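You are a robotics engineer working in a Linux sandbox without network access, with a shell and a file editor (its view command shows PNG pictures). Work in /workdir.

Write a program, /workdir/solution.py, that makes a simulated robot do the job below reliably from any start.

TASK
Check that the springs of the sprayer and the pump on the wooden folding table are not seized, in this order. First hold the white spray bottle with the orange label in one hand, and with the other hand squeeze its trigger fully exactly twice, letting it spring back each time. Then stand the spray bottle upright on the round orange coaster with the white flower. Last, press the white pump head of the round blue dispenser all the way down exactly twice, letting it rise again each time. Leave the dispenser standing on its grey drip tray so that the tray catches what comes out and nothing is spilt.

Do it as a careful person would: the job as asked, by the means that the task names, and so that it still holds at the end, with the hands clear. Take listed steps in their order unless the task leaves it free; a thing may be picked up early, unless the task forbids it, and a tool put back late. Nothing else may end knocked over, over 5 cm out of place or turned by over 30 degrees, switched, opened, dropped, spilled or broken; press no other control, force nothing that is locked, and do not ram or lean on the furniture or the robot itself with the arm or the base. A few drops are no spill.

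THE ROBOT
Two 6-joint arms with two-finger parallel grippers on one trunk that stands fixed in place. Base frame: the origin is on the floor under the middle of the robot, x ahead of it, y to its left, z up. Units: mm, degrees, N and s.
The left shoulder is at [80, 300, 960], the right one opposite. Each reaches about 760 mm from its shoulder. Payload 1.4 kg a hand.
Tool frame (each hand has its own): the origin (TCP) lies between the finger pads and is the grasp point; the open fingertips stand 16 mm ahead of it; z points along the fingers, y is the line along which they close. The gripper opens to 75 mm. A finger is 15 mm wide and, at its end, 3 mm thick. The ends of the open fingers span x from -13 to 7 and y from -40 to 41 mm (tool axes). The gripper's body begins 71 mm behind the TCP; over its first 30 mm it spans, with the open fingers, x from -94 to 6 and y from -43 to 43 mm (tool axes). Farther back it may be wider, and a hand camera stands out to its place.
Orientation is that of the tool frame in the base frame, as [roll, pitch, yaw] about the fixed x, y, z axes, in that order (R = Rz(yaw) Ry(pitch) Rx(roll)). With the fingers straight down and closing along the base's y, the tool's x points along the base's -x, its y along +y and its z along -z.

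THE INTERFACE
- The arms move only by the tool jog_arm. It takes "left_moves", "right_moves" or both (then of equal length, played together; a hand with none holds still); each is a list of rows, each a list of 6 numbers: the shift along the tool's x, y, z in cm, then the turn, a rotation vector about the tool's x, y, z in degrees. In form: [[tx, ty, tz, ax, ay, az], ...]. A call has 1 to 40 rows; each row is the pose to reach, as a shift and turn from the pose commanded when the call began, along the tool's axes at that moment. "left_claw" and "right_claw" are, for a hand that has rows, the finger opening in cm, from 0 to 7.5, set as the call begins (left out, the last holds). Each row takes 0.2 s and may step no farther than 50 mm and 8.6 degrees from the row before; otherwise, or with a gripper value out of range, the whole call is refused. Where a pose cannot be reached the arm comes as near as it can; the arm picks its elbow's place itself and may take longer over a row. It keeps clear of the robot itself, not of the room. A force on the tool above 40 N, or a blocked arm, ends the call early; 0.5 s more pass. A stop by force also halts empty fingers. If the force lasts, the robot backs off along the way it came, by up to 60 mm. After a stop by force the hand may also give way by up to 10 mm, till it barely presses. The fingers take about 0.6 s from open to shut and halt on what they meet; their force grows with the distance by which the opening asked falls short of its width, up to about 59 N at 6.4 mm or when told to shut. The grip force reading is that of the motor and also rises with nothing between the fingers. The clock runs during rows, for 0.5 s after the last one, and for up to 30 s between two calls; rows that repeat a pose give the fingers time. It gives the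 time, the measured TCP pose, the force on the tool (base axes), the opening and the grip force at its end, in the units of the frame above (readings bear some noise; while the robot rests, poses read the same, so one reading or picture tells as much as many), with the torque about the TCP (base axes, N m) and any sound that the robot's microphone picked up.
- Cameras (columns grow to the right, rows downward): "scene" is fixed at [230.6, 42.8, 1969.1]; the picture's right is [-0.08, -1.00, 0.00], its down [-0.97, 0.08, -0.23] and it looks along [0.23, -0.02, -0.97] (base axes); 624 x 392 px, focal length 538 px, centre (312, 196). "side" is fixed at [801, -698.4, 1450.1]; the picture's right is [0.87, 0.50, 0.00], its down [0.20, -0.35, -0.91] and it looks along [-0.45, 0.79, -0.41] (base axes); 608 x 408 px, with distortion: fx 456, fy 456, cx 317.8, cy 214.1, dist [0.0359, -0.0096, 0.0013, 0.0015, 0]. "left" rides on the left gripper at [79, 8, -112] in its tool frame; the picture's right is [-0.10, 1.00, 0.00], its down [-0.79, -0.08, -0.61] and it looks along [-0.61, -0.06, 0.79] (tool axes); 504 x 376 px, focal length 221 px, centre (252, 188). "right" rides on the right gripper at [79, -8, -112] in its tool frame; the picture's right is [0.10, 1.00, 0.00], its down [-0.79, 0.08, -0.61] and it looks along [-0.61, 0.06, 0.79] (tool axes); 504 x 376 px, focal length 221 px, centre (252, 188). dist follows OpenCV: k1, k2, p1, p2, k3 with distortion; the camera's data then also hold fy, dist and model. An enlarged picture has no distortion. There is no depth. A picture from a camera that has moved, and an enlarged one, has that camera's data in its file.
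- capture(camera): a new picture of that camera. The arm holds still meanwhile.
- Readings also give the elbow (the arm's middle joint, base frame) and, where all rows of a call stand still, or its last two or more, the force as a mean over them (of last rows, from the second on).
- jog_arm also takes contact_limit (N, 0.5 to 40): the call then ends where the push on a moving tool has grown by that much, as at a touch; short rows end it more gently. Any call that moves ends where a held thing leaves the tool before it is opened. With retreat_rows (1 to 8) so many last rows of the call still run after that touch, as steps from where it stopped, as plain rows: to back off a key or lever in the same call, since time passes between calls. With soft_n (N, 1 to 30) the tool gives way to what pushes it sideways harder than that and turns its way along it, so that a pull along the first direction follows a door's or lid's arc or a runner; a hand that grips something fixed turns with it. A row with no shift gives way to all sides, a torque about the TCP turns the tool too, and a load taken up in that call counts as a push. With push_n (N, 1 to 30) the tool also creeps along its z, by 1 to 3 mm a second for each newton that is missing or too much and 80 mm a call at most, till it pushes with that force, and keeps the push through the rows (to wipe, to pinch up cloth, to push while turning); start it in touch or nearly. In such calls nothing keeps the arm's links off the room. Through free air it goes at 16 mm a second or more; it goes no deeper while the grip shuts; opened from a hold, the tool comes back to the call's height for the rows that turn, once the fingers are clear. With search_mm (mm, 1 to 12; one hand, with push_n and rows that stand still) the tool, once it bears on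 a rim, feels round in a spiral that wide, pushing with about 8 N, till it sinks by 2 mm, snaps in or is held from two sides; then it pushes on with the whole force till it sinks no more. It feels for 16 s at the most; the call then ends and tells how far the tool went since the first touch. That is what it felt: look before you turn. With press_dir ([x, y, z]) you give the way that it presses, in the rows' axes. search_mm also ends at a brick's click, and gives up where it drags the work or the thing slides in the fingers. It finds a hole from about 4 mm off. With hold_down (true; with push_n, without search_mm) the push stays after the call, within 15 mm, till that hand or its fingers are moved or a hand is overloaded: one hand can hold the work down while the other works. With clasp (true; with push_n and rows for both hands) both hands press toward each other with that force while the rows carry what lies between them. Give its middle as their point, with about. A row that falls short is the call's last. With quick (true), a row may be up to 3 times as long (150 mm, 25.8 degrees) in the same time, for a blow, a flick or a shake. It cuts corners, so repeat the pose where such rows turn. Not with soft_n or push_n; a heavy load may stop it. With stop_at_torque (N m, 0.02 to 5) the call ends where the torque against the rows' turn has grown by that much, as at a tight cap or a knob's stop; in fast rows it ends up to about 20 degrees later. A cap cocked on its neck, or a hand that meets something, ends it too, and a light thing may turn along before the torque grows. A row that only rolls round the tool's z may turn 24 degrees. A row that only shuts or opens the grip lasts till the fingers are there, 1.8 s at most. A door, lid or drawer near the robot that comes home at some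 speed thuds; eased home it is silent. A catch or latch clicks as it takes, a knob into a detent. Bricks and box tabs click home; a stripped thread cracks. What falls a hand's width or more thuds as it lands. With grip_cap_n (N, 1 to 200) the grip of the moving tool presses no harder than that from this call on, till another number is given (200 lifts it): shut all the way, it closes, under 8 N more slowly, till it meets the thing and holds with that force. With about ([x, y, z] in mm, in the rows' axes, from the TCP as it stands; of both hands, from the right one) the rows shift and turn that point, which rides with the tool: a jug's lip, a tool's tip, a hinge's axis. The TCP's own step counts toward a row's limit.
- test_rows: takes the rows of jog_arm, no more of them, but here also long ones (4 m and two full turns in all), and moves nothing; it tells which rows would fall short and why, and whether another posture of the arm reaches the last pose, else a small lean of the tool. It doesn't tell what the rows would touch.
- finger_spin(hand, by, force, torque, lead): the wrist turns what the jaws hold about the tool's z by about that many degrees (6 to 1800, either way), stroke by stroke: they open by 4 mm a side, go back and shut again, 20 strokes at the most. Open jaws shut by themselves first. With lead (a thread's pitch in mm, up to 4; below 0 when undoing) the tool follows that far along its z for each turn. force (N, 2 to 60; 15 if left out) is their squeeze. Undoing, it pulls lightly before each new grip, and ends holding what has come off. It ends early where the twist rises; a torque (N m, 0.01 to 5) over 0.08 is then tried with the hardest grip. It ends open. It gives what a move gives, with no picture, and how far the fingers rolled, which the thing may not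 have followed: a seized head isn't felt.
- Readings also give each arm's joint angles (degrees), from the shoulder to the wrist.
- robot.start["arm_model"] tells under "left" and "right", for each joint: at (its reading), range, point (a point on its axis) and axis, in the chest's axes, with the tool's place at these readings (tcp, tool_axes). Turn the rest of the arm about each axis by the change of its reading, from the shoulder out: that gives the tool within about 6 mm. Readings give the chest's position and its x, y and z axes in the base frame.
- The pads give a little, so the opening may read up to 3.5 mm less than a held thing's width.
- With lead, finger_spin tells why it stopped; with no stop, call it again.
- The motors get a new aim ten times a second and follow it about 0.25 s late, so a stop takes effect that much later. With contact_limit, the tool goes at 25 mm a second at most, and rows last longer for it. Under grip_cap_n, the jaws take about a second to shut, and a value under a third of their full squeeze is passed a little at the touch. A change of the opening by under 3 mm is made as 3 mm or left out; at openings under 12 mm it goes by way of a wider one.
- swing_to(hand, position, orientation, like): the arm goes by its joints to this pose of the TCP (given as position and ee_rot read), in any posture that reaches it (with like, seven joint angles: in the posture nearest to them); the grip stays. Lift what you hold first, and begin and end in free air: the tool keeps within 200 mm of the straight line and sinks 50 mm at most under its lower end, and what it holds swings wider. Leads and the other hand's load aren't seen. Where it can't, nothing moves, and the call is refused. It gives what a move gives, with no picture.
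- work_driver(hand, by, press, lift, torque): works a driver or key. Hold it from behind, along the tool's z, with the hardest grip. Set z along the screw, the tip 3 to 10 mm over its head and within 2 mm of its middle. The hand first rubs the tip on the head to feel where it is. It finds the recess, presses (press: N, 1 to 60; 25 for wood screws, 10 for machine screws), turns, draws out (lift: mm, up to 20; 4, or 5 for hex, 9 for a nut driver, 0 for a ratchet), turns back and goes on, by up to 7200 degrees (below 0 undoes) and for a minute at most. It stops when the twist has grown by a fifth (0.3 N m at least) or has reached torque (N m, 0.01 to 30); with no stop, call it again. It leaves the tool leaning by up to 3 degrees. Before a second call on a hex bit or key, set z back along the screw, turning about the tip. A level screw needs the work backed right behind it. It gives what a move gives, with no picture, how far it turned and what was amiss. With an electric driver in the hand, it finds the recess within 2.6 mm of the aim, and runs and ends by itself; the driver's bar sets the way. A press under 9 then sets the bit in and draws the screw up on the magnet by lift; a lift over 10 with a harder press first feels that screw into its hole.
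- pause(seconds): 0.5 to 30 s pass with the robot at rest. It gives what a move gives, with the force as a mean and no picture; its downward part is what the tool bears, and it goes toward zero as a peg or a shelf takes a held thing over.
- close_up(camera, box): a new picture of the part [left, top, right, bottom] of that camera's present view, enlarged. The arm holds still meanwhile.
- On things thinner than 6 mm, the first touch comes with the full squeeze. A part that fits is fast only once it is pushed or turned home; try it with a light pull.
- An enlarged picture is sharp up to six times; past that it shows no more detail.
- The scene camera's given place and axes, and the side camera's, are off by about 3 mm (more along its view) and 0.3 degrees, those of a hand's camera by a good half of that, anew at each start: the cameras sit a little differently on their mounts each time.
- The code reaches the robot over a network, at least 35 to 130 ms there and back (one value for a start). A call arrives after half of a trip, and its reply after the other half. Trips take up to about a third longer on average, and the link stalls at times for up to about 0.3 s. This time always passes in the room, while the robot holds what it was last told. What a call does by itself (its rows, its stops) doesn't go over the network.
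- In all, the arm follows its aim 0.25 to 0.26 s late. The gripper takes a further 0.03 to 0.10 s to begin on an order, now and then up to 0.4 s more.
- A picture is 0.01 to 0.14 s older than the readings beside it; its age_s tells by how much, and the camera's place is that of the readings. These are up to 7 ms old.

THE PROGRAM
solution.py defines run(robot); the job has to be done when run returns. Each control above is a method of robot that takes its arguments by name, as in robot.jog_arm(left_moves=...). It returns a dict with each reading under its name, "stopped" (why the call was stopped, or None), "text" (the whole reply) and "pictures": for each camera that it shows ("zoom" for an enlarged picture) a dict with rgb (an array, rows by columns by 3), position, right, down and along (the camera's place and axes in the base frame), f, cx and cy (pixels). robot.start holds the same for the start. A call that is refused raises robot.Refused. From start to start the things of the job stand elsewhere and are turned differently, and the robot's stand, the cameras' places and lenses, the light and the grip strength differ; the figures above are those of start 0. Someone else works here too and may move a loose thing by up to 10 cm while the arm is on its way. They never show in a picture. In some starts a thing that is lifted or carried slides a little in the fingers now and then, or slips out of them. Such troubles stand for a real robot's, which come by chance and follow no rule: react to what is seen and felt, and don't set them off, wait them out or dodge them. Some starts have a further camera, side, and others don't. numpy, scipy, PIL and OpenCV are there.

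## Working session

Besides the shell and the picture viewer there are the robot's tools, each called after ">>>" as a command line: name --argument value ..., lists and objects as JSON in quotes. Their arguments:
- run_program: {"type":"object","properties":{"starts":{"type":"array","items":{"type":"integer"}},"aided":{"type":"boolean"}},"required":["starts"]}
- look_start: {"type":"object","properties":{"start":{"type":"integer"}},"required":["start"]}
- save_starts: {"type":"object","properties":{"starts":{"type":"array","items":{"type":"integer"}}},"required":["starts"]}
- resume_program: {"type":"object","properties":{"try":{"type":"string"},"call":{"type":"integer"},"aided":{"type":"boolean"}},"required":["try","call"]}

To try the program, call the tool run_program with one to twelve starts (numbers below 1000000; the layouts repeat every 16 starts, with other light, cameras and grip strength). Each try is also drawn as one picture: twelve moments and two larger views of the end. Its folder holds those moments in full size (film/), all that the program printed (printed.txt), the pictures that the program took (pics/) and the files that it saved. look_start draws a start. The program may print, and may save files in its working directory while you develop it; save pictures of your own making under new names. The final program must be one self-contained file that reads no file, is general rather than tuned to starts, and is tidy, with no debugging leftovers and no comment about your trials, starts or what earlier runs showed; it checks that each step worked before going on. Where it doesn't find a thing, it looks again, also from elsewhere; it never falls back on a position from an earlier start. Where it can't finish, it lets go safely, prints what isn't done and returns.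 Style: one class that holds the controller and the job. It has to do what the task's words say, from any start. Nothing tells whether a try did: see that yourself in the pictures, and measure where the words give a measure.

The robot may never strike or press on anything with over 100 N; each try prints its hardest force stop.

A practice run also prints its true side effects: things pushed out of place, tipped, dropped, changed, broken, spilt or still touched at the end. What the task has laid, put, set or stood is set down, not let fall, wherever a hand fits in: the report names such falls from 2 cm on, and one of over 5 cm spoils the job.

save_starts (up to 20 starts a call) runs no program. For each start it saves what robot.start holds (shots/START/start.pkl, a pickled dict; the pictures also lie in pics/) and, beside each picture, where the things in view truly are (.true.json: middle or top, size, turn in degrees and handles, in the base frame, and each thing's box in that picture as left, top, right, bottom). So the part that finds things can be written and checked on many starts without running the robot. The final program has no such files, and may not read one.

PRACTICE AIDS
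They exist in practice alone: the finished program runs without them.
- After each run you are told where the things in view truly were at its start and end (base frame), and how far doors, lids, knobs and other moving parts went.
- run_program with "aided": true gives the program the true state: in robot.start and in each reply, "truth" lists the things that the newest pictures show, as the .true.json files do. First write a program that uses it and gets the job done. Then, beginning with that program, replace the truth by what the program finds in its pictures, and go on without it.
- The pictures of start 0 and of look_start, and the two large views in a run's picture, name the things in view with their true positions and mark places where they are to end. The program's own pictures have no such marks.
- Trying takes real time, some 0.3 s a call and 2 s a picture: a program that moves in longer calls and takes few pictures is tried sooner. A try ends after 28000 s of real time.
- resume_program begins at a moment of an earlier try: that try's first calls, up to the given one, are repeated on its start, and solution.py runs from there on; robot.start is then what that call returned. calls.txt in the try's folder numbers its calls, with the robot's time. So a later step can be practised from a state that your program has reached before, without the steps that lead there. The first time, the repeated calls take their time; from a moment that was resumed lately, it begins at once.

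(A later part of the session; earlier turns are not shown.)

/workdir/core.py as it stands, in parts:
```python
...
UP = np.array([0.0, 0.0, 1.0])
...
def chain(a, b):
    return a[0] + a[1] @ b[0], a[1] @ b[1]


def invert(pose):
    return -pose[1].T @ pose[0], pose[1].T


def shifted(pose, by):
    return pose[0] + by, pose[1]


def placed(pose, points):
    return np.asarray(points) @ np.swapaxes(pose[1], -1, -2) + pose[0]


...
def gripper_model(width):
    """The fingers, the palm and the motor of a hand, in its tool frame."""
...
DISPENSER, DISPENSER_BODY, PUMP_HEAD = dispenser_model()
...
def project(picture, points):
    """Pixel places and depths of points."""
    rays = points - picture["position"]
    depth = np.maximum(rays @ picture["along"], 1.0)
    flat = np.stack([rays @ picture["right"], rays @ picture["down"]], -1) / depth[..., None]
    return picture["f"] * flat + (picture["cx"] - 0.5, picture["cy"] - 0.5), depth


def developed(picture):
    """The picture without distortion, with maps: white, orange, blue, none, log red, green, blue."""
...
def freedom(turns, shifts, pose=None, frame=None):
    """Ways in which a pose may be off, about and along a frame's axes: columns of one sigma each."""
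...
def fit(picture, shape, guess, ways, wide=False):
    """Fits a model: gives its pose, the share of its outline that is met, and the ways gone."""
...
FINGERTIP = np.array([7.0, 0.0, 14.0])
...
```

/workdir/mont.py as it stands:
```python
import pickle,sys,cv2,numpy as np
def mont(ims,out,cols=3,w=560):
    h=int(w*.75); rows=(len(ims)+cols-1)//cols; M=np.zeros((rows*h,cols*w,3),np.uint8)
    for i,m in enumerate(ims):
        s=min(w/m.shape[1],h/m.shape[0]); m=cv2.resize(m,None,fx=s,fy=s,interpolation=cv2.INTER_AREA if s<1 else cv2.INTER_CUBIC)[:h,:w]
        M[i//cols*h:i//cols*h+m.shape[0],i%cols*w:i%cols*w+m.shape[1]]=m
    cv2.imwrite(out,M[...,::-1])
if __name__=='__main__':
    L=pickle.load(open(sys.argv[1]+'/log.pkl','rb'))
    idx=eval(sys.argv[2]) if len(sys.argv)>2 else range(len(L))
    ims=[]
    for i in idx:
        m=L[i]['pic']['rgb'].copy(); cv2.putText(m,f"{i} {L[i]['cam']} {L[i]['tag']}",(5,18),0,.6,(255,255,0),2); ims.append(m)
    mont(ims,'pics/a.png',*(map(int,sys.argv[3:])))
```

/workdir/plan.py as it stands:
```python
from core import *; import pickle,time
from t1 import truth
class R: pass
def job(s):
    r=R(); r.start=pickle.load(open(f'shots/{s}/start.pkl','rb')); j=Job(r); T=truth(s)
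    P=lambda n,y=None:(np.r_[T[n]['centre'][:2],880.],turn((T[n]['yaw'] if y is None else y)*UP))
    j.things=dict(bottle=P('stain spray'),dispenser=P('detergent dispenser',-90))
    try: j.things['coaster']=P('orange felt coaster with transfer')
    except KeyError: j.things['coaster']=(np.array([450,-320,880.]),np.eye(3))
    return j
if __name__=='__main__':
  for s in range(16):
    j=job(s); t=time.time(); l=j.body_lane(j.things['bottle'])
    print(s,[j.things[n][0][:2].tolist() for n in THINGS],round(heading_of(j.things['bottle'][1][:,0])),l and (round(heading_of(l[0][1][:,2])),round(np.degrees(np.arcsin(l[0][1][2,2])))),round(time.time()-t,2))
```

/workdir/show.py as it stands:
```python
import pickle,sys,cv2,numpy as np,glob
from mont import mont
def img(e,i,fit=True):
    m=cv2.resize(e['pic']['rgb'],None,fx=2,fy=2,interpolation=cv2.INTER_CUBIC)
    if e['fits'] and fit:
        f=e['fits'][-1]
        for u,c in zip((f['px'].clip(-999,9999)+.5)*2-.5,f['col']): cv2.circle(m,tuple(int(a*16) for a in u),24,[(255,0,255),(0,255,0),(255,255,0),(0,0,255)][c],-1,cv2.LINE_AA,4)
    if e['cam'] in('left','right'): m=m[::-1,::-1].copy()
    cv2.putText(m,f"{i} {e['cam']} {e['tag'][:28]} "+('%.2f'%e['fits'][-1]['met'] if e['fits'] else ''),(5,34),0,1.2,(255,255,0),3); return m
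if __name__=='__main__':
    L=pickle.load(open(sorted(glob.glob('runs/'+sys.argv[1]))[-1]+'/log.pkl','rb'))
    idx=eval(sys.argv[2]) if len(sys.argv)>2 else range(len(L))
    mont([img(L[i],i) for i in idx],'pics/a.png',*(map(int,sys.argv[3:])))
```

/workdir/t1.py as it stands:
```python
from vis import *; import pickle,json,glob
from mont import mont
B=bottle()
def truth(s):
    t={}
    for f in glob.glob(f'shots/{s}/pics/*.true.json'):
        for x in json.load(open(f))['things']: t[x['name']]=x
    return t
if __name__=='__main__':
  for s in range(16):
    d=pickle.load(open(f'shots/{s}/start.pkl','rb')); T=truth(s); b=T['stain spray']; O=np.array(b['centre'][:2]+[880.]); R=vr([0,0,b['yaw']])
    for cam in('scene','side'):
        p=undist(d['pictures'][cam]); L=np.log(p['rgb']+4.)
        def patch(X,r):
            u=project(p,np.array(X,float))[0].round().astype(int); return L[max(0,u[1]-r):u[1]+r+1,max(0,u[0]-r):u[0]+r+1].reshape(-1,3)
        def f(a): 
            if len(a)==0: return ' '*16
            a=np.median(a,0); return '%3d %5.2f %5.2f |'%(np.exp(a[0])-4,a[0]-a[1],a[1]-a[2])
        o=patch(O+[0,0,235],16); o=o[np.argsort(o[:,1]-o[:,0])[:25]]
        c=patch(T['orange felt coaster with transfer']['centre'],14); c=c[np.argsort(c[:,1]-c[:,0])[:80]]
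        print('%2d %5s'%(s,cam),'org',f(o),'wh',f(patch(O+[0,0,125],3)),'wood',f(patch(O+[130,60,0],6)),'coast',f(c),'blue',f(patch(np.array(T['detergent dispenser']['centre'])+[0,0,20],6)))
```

```bash
cd /workdir && python - <<'E'
import pickle,numpy as np
from core import *
for s in (0,7,9):
    L=pickle.load(open(f'runs/019_start{s}/log.pkl','rb'))
    print(s,[(i,e['cam'][0]) for i,e in enumerate(L)])
    for i,e in enumerate(L):
        if e['cam']=='left' and i>3:
            p=e['poses']['left']; d=e['things']['dispenser']
            ch=chain(p,invert(e['read']['left'])); pic=developed(e['pic'])
            pic=dict(pic,position=placed(ch,pic['position']),**{k:ch[1]@pic[k] for k in('right','down','along')},covers=[(gripper_model(0),p)])
            g,met,_=fit(pic,DISPENSER_BODY,d,freedom((2,2,2),(10,10,10),d,p),True)
            hd,m2,_=fit(pic,PUMP_HEAD,shifted(g,-9*UP),freedom((0,0,2),(1,1,8)),True)
            print('  ',i,'tip by reading',np.round(placed(invert(d),placed(p,FINGERTIP)),1),'by sight',np.round(placed(invert(g),placed(p,FINGERTIP)),1),'met %.2f'%met,'depth %.1f met %.2f'%(g[0][2]-hd[0][2],m2), e['T']['detergent pump'][-1])
E
python show.py '019_start0' '[4,5,7,9]' 2 600
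```

```text
0 [(0, 's'), (1, 's'), (2, 'l'), (3, 'l'), (4, 'l'), (5, 'l'), (6, 's'), (7, 'l'), (8, 's'), (9, 'l'), (10, 's'), (11, 'l'), (12, 's'), (13, 'l'), (14, 's'), (15, 'l'), (16, 's')]
   4 tip by reading [  0.   -0.4 220.5] by sight [ -8.6  -1.2 222.2] met 0.62 depth -0.5 met 0.67 -0.0
   5 tip by reading [ -0.6  -9.  175.8] by sight [  3.6  -6.8 188.2] met 0.85 depth 17.7 met 0.77 18.0
   7 tip by reading [  3.1 -17.8 178. ] by sight [  6.2 -16.4 188. ] met 0.85 depth 17.9 met 0.88 18.0
   9 tip by reading [ -0.  -10.7 176.6] by sight [  3.4  -8.5 188.3] met 0.87 depth 18.5 met 0.93 18.0
   11 tip by reading [ -1.4 -12.1 176.5] by sight [  1.8 -10.7 188.4] met 0.85 depth 18.0 met 0.69 18.0
   13 tip by reading [ -3.   -9.9 175.9] by sight [  2.5  -8.2 188.3] met 0.88 depth 18.0 met 0.89 18.0
   15 tip by reading [ -1.4  -9.1 175.5] by sight [  1.   -7.9 188.1] met 0.88 depth 17.6 met 0.58 18.0
7 [(0, 's'), (1, 's'), (2, 'l'), (3, 'l'), (4, 'l'), (5, 'l'), (6, 's'), (7, 'l'), (8, 's'), (9, 'l'), (10, 's'), (11, 'l'), (12, 's'), (13, 'l'), (14, 's'), (15, 'l'), (16, 's')]
   4 tip by reading [-7.000e-01 -2.000e-01  2.206e+02] by sight [  3.   -2.8 220. ] met 0.47 depth -1.2 met 0.53 -0.0
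   5 tip by reading [-11.1  -3.8 181.4] by sight [ -6.2  -2.3 188.7] met 0.93 depth 18.7 met 0.64 18.0
   7 tip by reading [-10.8  -0.4 179.8] by sight [ -5.8   1.3 188.3] met 0.93 depth 18.7 met 0.60 18.0
   9 tip by reading [-10.6   0.9 178.4] by sight [ -5.3   2.8 188. ] met 0.93 depth 18.8 met 0.58 18.0
   11 tip by reading [-12.5   0.7 179.4] by sight [ -7.6   2.7 188.4] met 0.93 depth 18.8 met 0.52 18.0
   13 tip by reading [ -9.    0.7 179.5] by sight [ -3.8   2.9 187.9] met 0.93 depth 18.8 met 0.58 18.0
   15 tip by reading [ -9.2  -0.2 180.4] by sight [ -4.3   1.6 188.2] met 0.88 depth 18.8 met 0.57 18.0
9 [(0, 's'), (1, 's'), (2, 'l'), (3, 'l'), (4, 'l'), (5, 'l'), (6, 's'), (7, 'l'), (8, 's'), (9, 'l'), (10, 's'), (11, 'l'), (12, 's'), (13, 'l'), (14, 's'), (15, 'l'), (16, 's')]
   4 tip by reading [ -9.8  -1.8 218.5] by sight [ -9.6  -1.1 217.4] met 0.67 depth 0.9 met 0.90 -0.0
   5 tip by reading [-13.2  -5.1 180.1] by sight [ -9.3  -4.6 187.2] met 0.94 depth 18.7 met 0.73 17.8
   7 tip by reading [-12.3  -6.8 180. ] by sight [ -9.2  -6.8 187.1] met 0.94 depth 18.7 met 0.79 18.0
   9 tip by reading [-12.6  -8.  179.9] by sight [ -8.3  -8.1 187.1] met 0.96 depth 18.6 met 0.71 18.0
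   11 tip by reading [-13.6  -5.4 180.1] by sight [ -7.8  -5.5 187. ] met 0.92 depth 18.5 met 0.74 18.0
   13 tip by reading [-12.8  -5.2 179.9] by sight [ -8.9  -5.4 187.3] met 0.94 depth 18.3 met 0.68 18.0
   15 tip by reading [-11.7  -6.3 180.2] by sight [ -8.5  -6.  187.3] met 0.94 depth 17.3 met 0.63 18.0
```

View /workdir/pics/a.png

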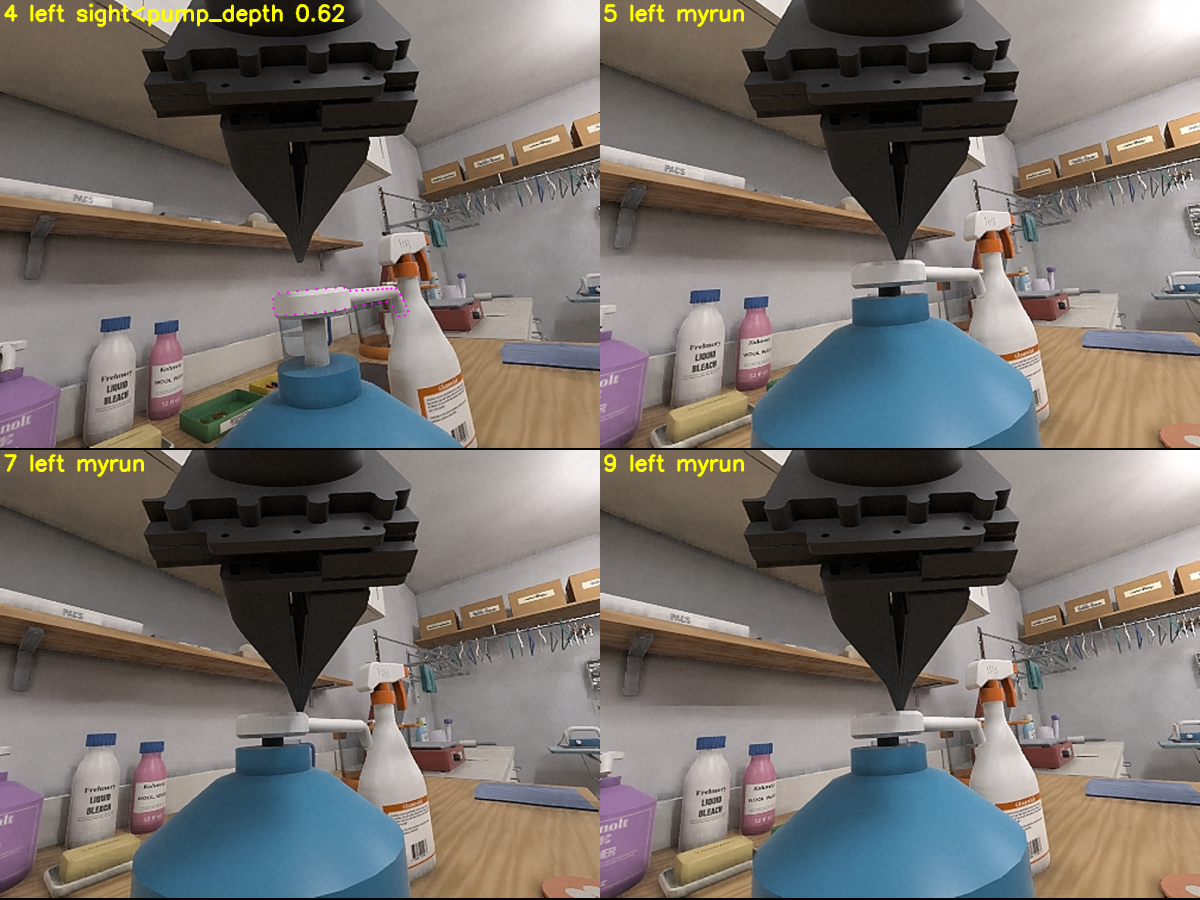

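```bash
cd /workdir && python - <<'E'
from plan import *
import json
from mont import mont
ims=[]
for s in range(16):
    j=job(s); T=truth(s); p=j.cameras['scene']
    X,Y=np.meshgrid(np.arange(950,200,-2.5),np.arange(500,-700,-2.5),indexing='ij')
    px=project(p,np.stack([X,Y,0*X+880],-1))[0].astype('f4')
    m=cv2.remap(p['rgb'],px,None,cv2.INTER_LINEAR)
    for x in (300,400): cv2.line(m,(0,int((950-x)/2.5)),(40,int((950-x)/2.5)),(255,0,0),1); cv2.line(m,(220,int((950-x)/2.5)),(260,int((950-x)/2.5)),(255,0,0),1)
    cv2.putText(m,str(s),(5,20),0,.7,(255,255,0),2); ims.append(m)
    print(s,T.get('sock drawer',{}).get('centre'),min(v[0][0] for v in j.things.values()))
mont(ims,'pics/a.png',4,400)
E
```

```text
0 [597.0, -30.0, 750.0] 433.0
1 [647.0, -80.0, 750.0] 491.0
2 [697.0, -80.0, 750.0] 627.0
3 [647.0, -80.0, 750.0] 565.0
4 [647.0, -80.0, 750.0] 525.0
5 [647.0, -80.0, 750.0] 457.0
6 [647.0, -130.0, 750.0] 554.0
7 [597.0, -80.0, 750.0] 444.0
8 None 585.0
9 [597.0, -80.0, 750.0] 449.0
10 [647.0, -80.0, 750.0] 503.0
11 [647.0, -80.0, 750.0] 514.0
12 [647.0, -130.0, 750.0] 495.0
13 [697.0, -80.0, 750.0] 520.0
14 [647.0, -130.0, 750.0] 473.0
15 [647.0, -130.0, 750.0] 559.0
```

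View /workdir/pics/a.png

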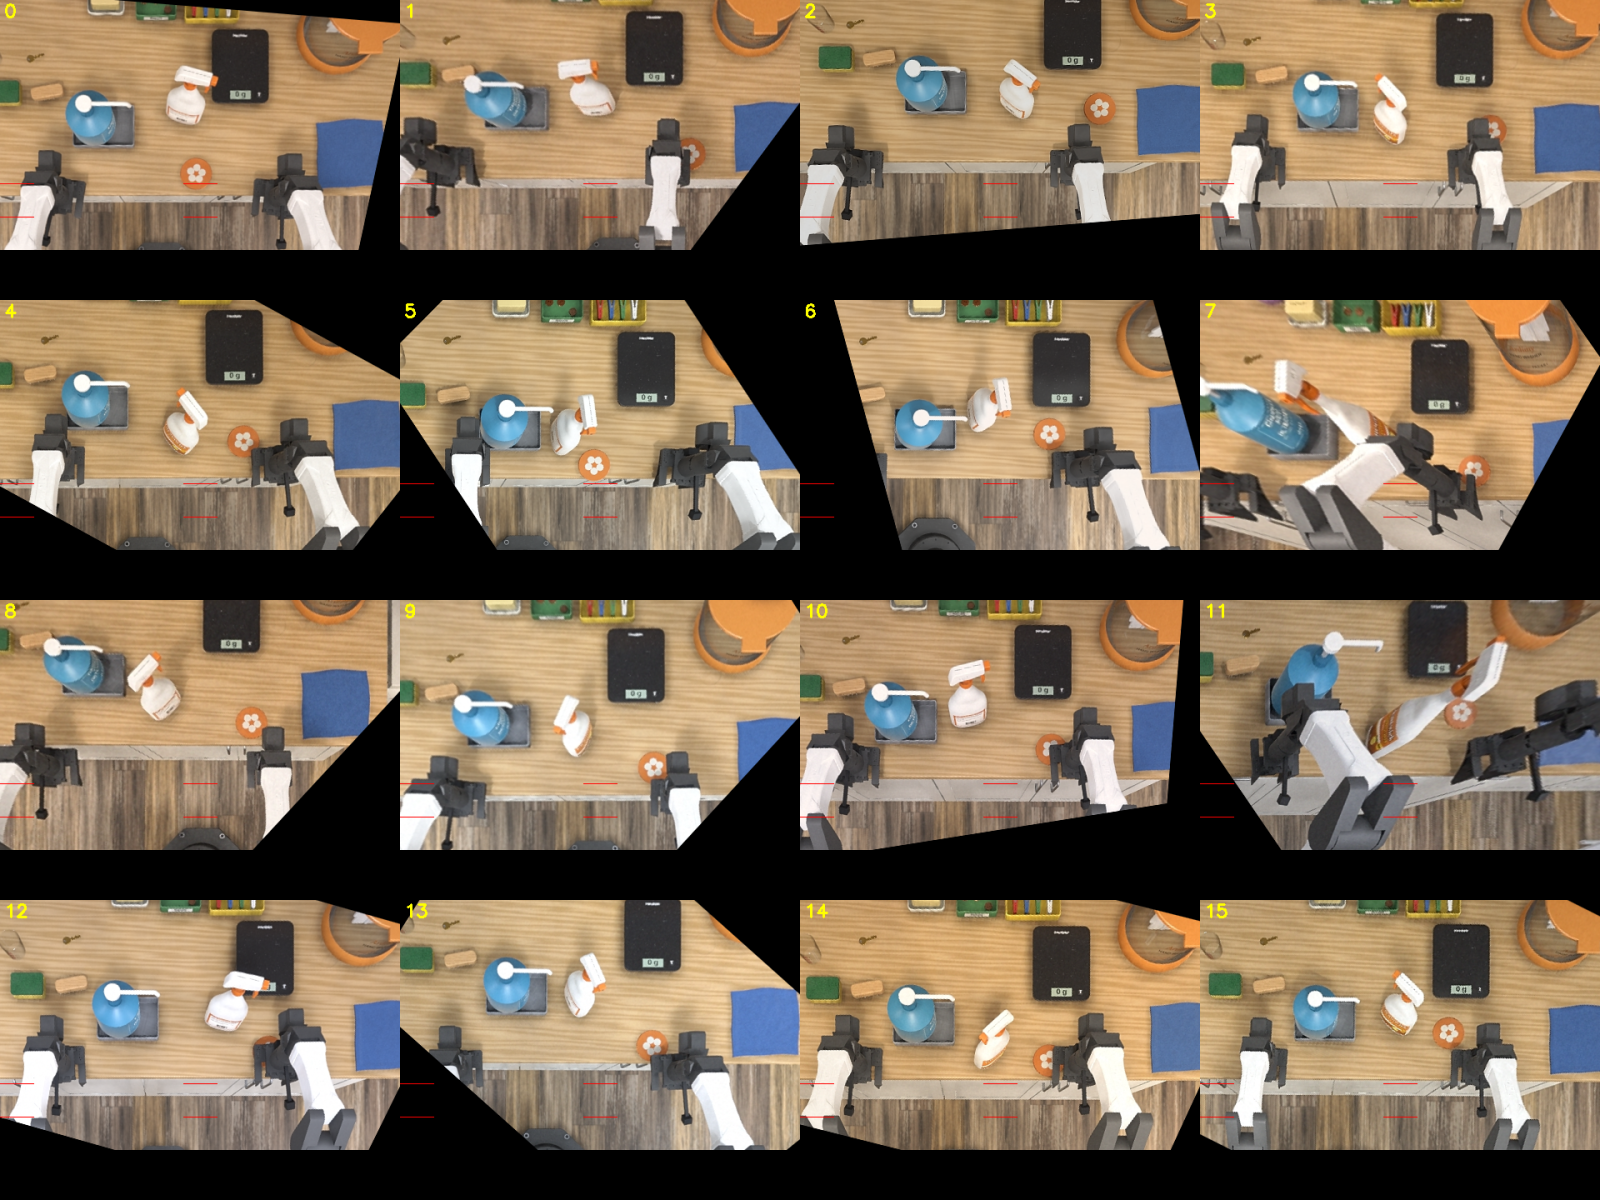

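```bash
cd /workdir && cat > t7.py <<'E'
import pickle,glob,numpy as np
from core import *
for r in sorted(glob.glob('runs/01[3-9]*/log.pkl')):
    L=pickle.load(open(r,'rb')); out=[]
    for i,e in enumerate(L):
        if e['cam']=='left' and ('pump_dep' in e['tag'] or e['tag']=='myrun') and 'detergent pump' in e['T']:
            t=e['T']['detergent pump'][-1]
            if 1<t<17: continue
            p=e['poses']['left']; d=e['things']['dispenser']
            ch=chain(p,invert(e['read']['left'])); pic=developed(e['pic'])
            pic=dict(pic,position=placed(ch,pic['position']),**{k:ch[1]@pic[k] for k in('right','down','along')},covers=[(gripper_model(0),p)])
            W=freedom((1.5,1.5,1.5),(6,6,8),d,p)
            g,met,_=max((fit(pic,DISPENSER_BODY,d,W,w) for w in (0,1)),key=lambda f:f[1])
            m=[fit(pic,PUMP_HEAD,shifted(g,-k*UP),freedom((0,0,1.5),(1,1,1)))[1] for k in (0,18)]
            tip=placed(invert(g),placed(p,FINGERTIP))
            out.append('%d t%.0f b%.2f up%.2f dn%.2f z%.1f'%(i,t,met,*m,tip[2]))
    if out: print(r[5:15],' | '.join(out[:5]))
E
python t7.py
```

```text
013_start4 24 t-0 b0.69 up0.89 dn0.34 z215.6 | 28 t17 b0.91 up0.25 dn0.87 z187.7 | 29 t18 b0.87 up0.34 dn0.80 z186.6 | 30 t-0 b0.42 up0.68 dn0.34 z212.6 | 34 t18 b0.86 up0.36 dn0.68 z187.4
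013_start6 24 t-0 b0.82 up0.80 dn0.57 z213.9 | 28 t17 b0.80 up0.21 dn0.77 z188.4 | 29 t-0 b0.82 up0.93 dn0.60 z214.2 | 33 t18 b0.80 up0.27 dn0.72 z188.1 | 34 t-0 b0.88 up0.91 dn0.59 z209.9
013_start8 29 t-0 b0.93 up0.84 dn0.49 z199.1 | 30 t-0 b0.00 up0.00 dn0.00 z504.6
015_start1 29 t-0 b0.62 up0.84 dn0.44 z211.7 | 31 t-0 b0.85 up0.61 dn0.32 z207.4 | 33 t-0 b0.54 up0.85 dn0.51 z216.5
015_start3 24 t-0 b0.72 up0.91 dn0.73 z218.5 | 28 t18 b0.93 up0.55 dn0.53 z187.0 | 29 t-0 b0.64 up0.94 dn0.56 z222.4 | 33 t18 b0.93 up0.45 dn0.58 z186.5 | 34 t18 b0.95 up0.52 dn0.50 z186.4
017_start0 6 t-0 b0.64 up0.78 dn0.42 z221.1 | 7 t18 b0.96 up0.27 dn0.73 z188.2 | 9 t-0 b0.73 up0.74 dn0.47 z215.1 | 10 t18 b0.93 up0.32 dn0.85 z188.0 | 12 t-0 b0.52 up0.49 dn0.50 z223.3
017_start1 6 t-0 b0.56 up0.67 dn0.46 z223.1 | 7 t18 b0.93 up0.48 dn0.64 z186.2 | 9 t-0 b0.55 up0.74 dn0.46 z221.8 | 10 t18 b0.93 up0.48 dn0.67 z186.3 | 12 t-0 b0.57 up0.72 dn0.49 z215.7
018_start0 4 t-0 b0.64 up0.67 dn0.45 z220.5 | 5 t18 b0.90 up0.19 dn0.79 z188.4 | 7 t18 b0.90 up0.24 dn0.88 z188.1 | 9 t18 b0.91 up0.25 dn0.85 z188.1 | 11 t18 b0.88 up0.24 dn0.88 z188.1
018_start7 5 t-0 b0.89 up0.87 dn0.47 z192.0 | 6 t1 b0.90 up0.67 dn0.55 z191.1 | 7 t0 b0.92 up0.45 dn0.47 z191.7 | 8 t0 b0.90 up0.34 dn0.39 z192.1 | 9 t-0 b0.79 up0.33 dn0.42 z192.0
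019_start0 4 t-0 b0.59 up0.61 dn0.27 z220.6 | 5 t18 b0.90 up0.27 dn0.79 z188.1 | 7 t18 b0.85 up0.31 dn0.88 z188.0 | 9 t18 b0.85 up0.19 dn0.92 z188.2 | 11 t18 b0.88 up0.18 dn0.89 z188.4
019_start7 4 t-0 b0.54 up0.40 dn0.42 z219.5 | 5 t18 b0.93 up0.41 dn0.53 z188.7 | 7 t18 b0.93 up0.32 dn0.57 z188.3 | 9 t18 b0.93 up0.35 dn0.52 z188.0 | 11 t18 b0.93 up0.42 dn0.55 z188.2
019_start9 4 t-0 b0.67 up0.93 dn0.35 z217.4 | 5 t18 b0.94 up0.38 dn0.73 z187.2 | 7 t18 b0.94 up0.30 dn0.77 z187.1 | 9 t18 b0.96 up0.25 dn0.75 z187.1 | 11 t18 b0.92 up0.33 dn0.77 z187.0
```

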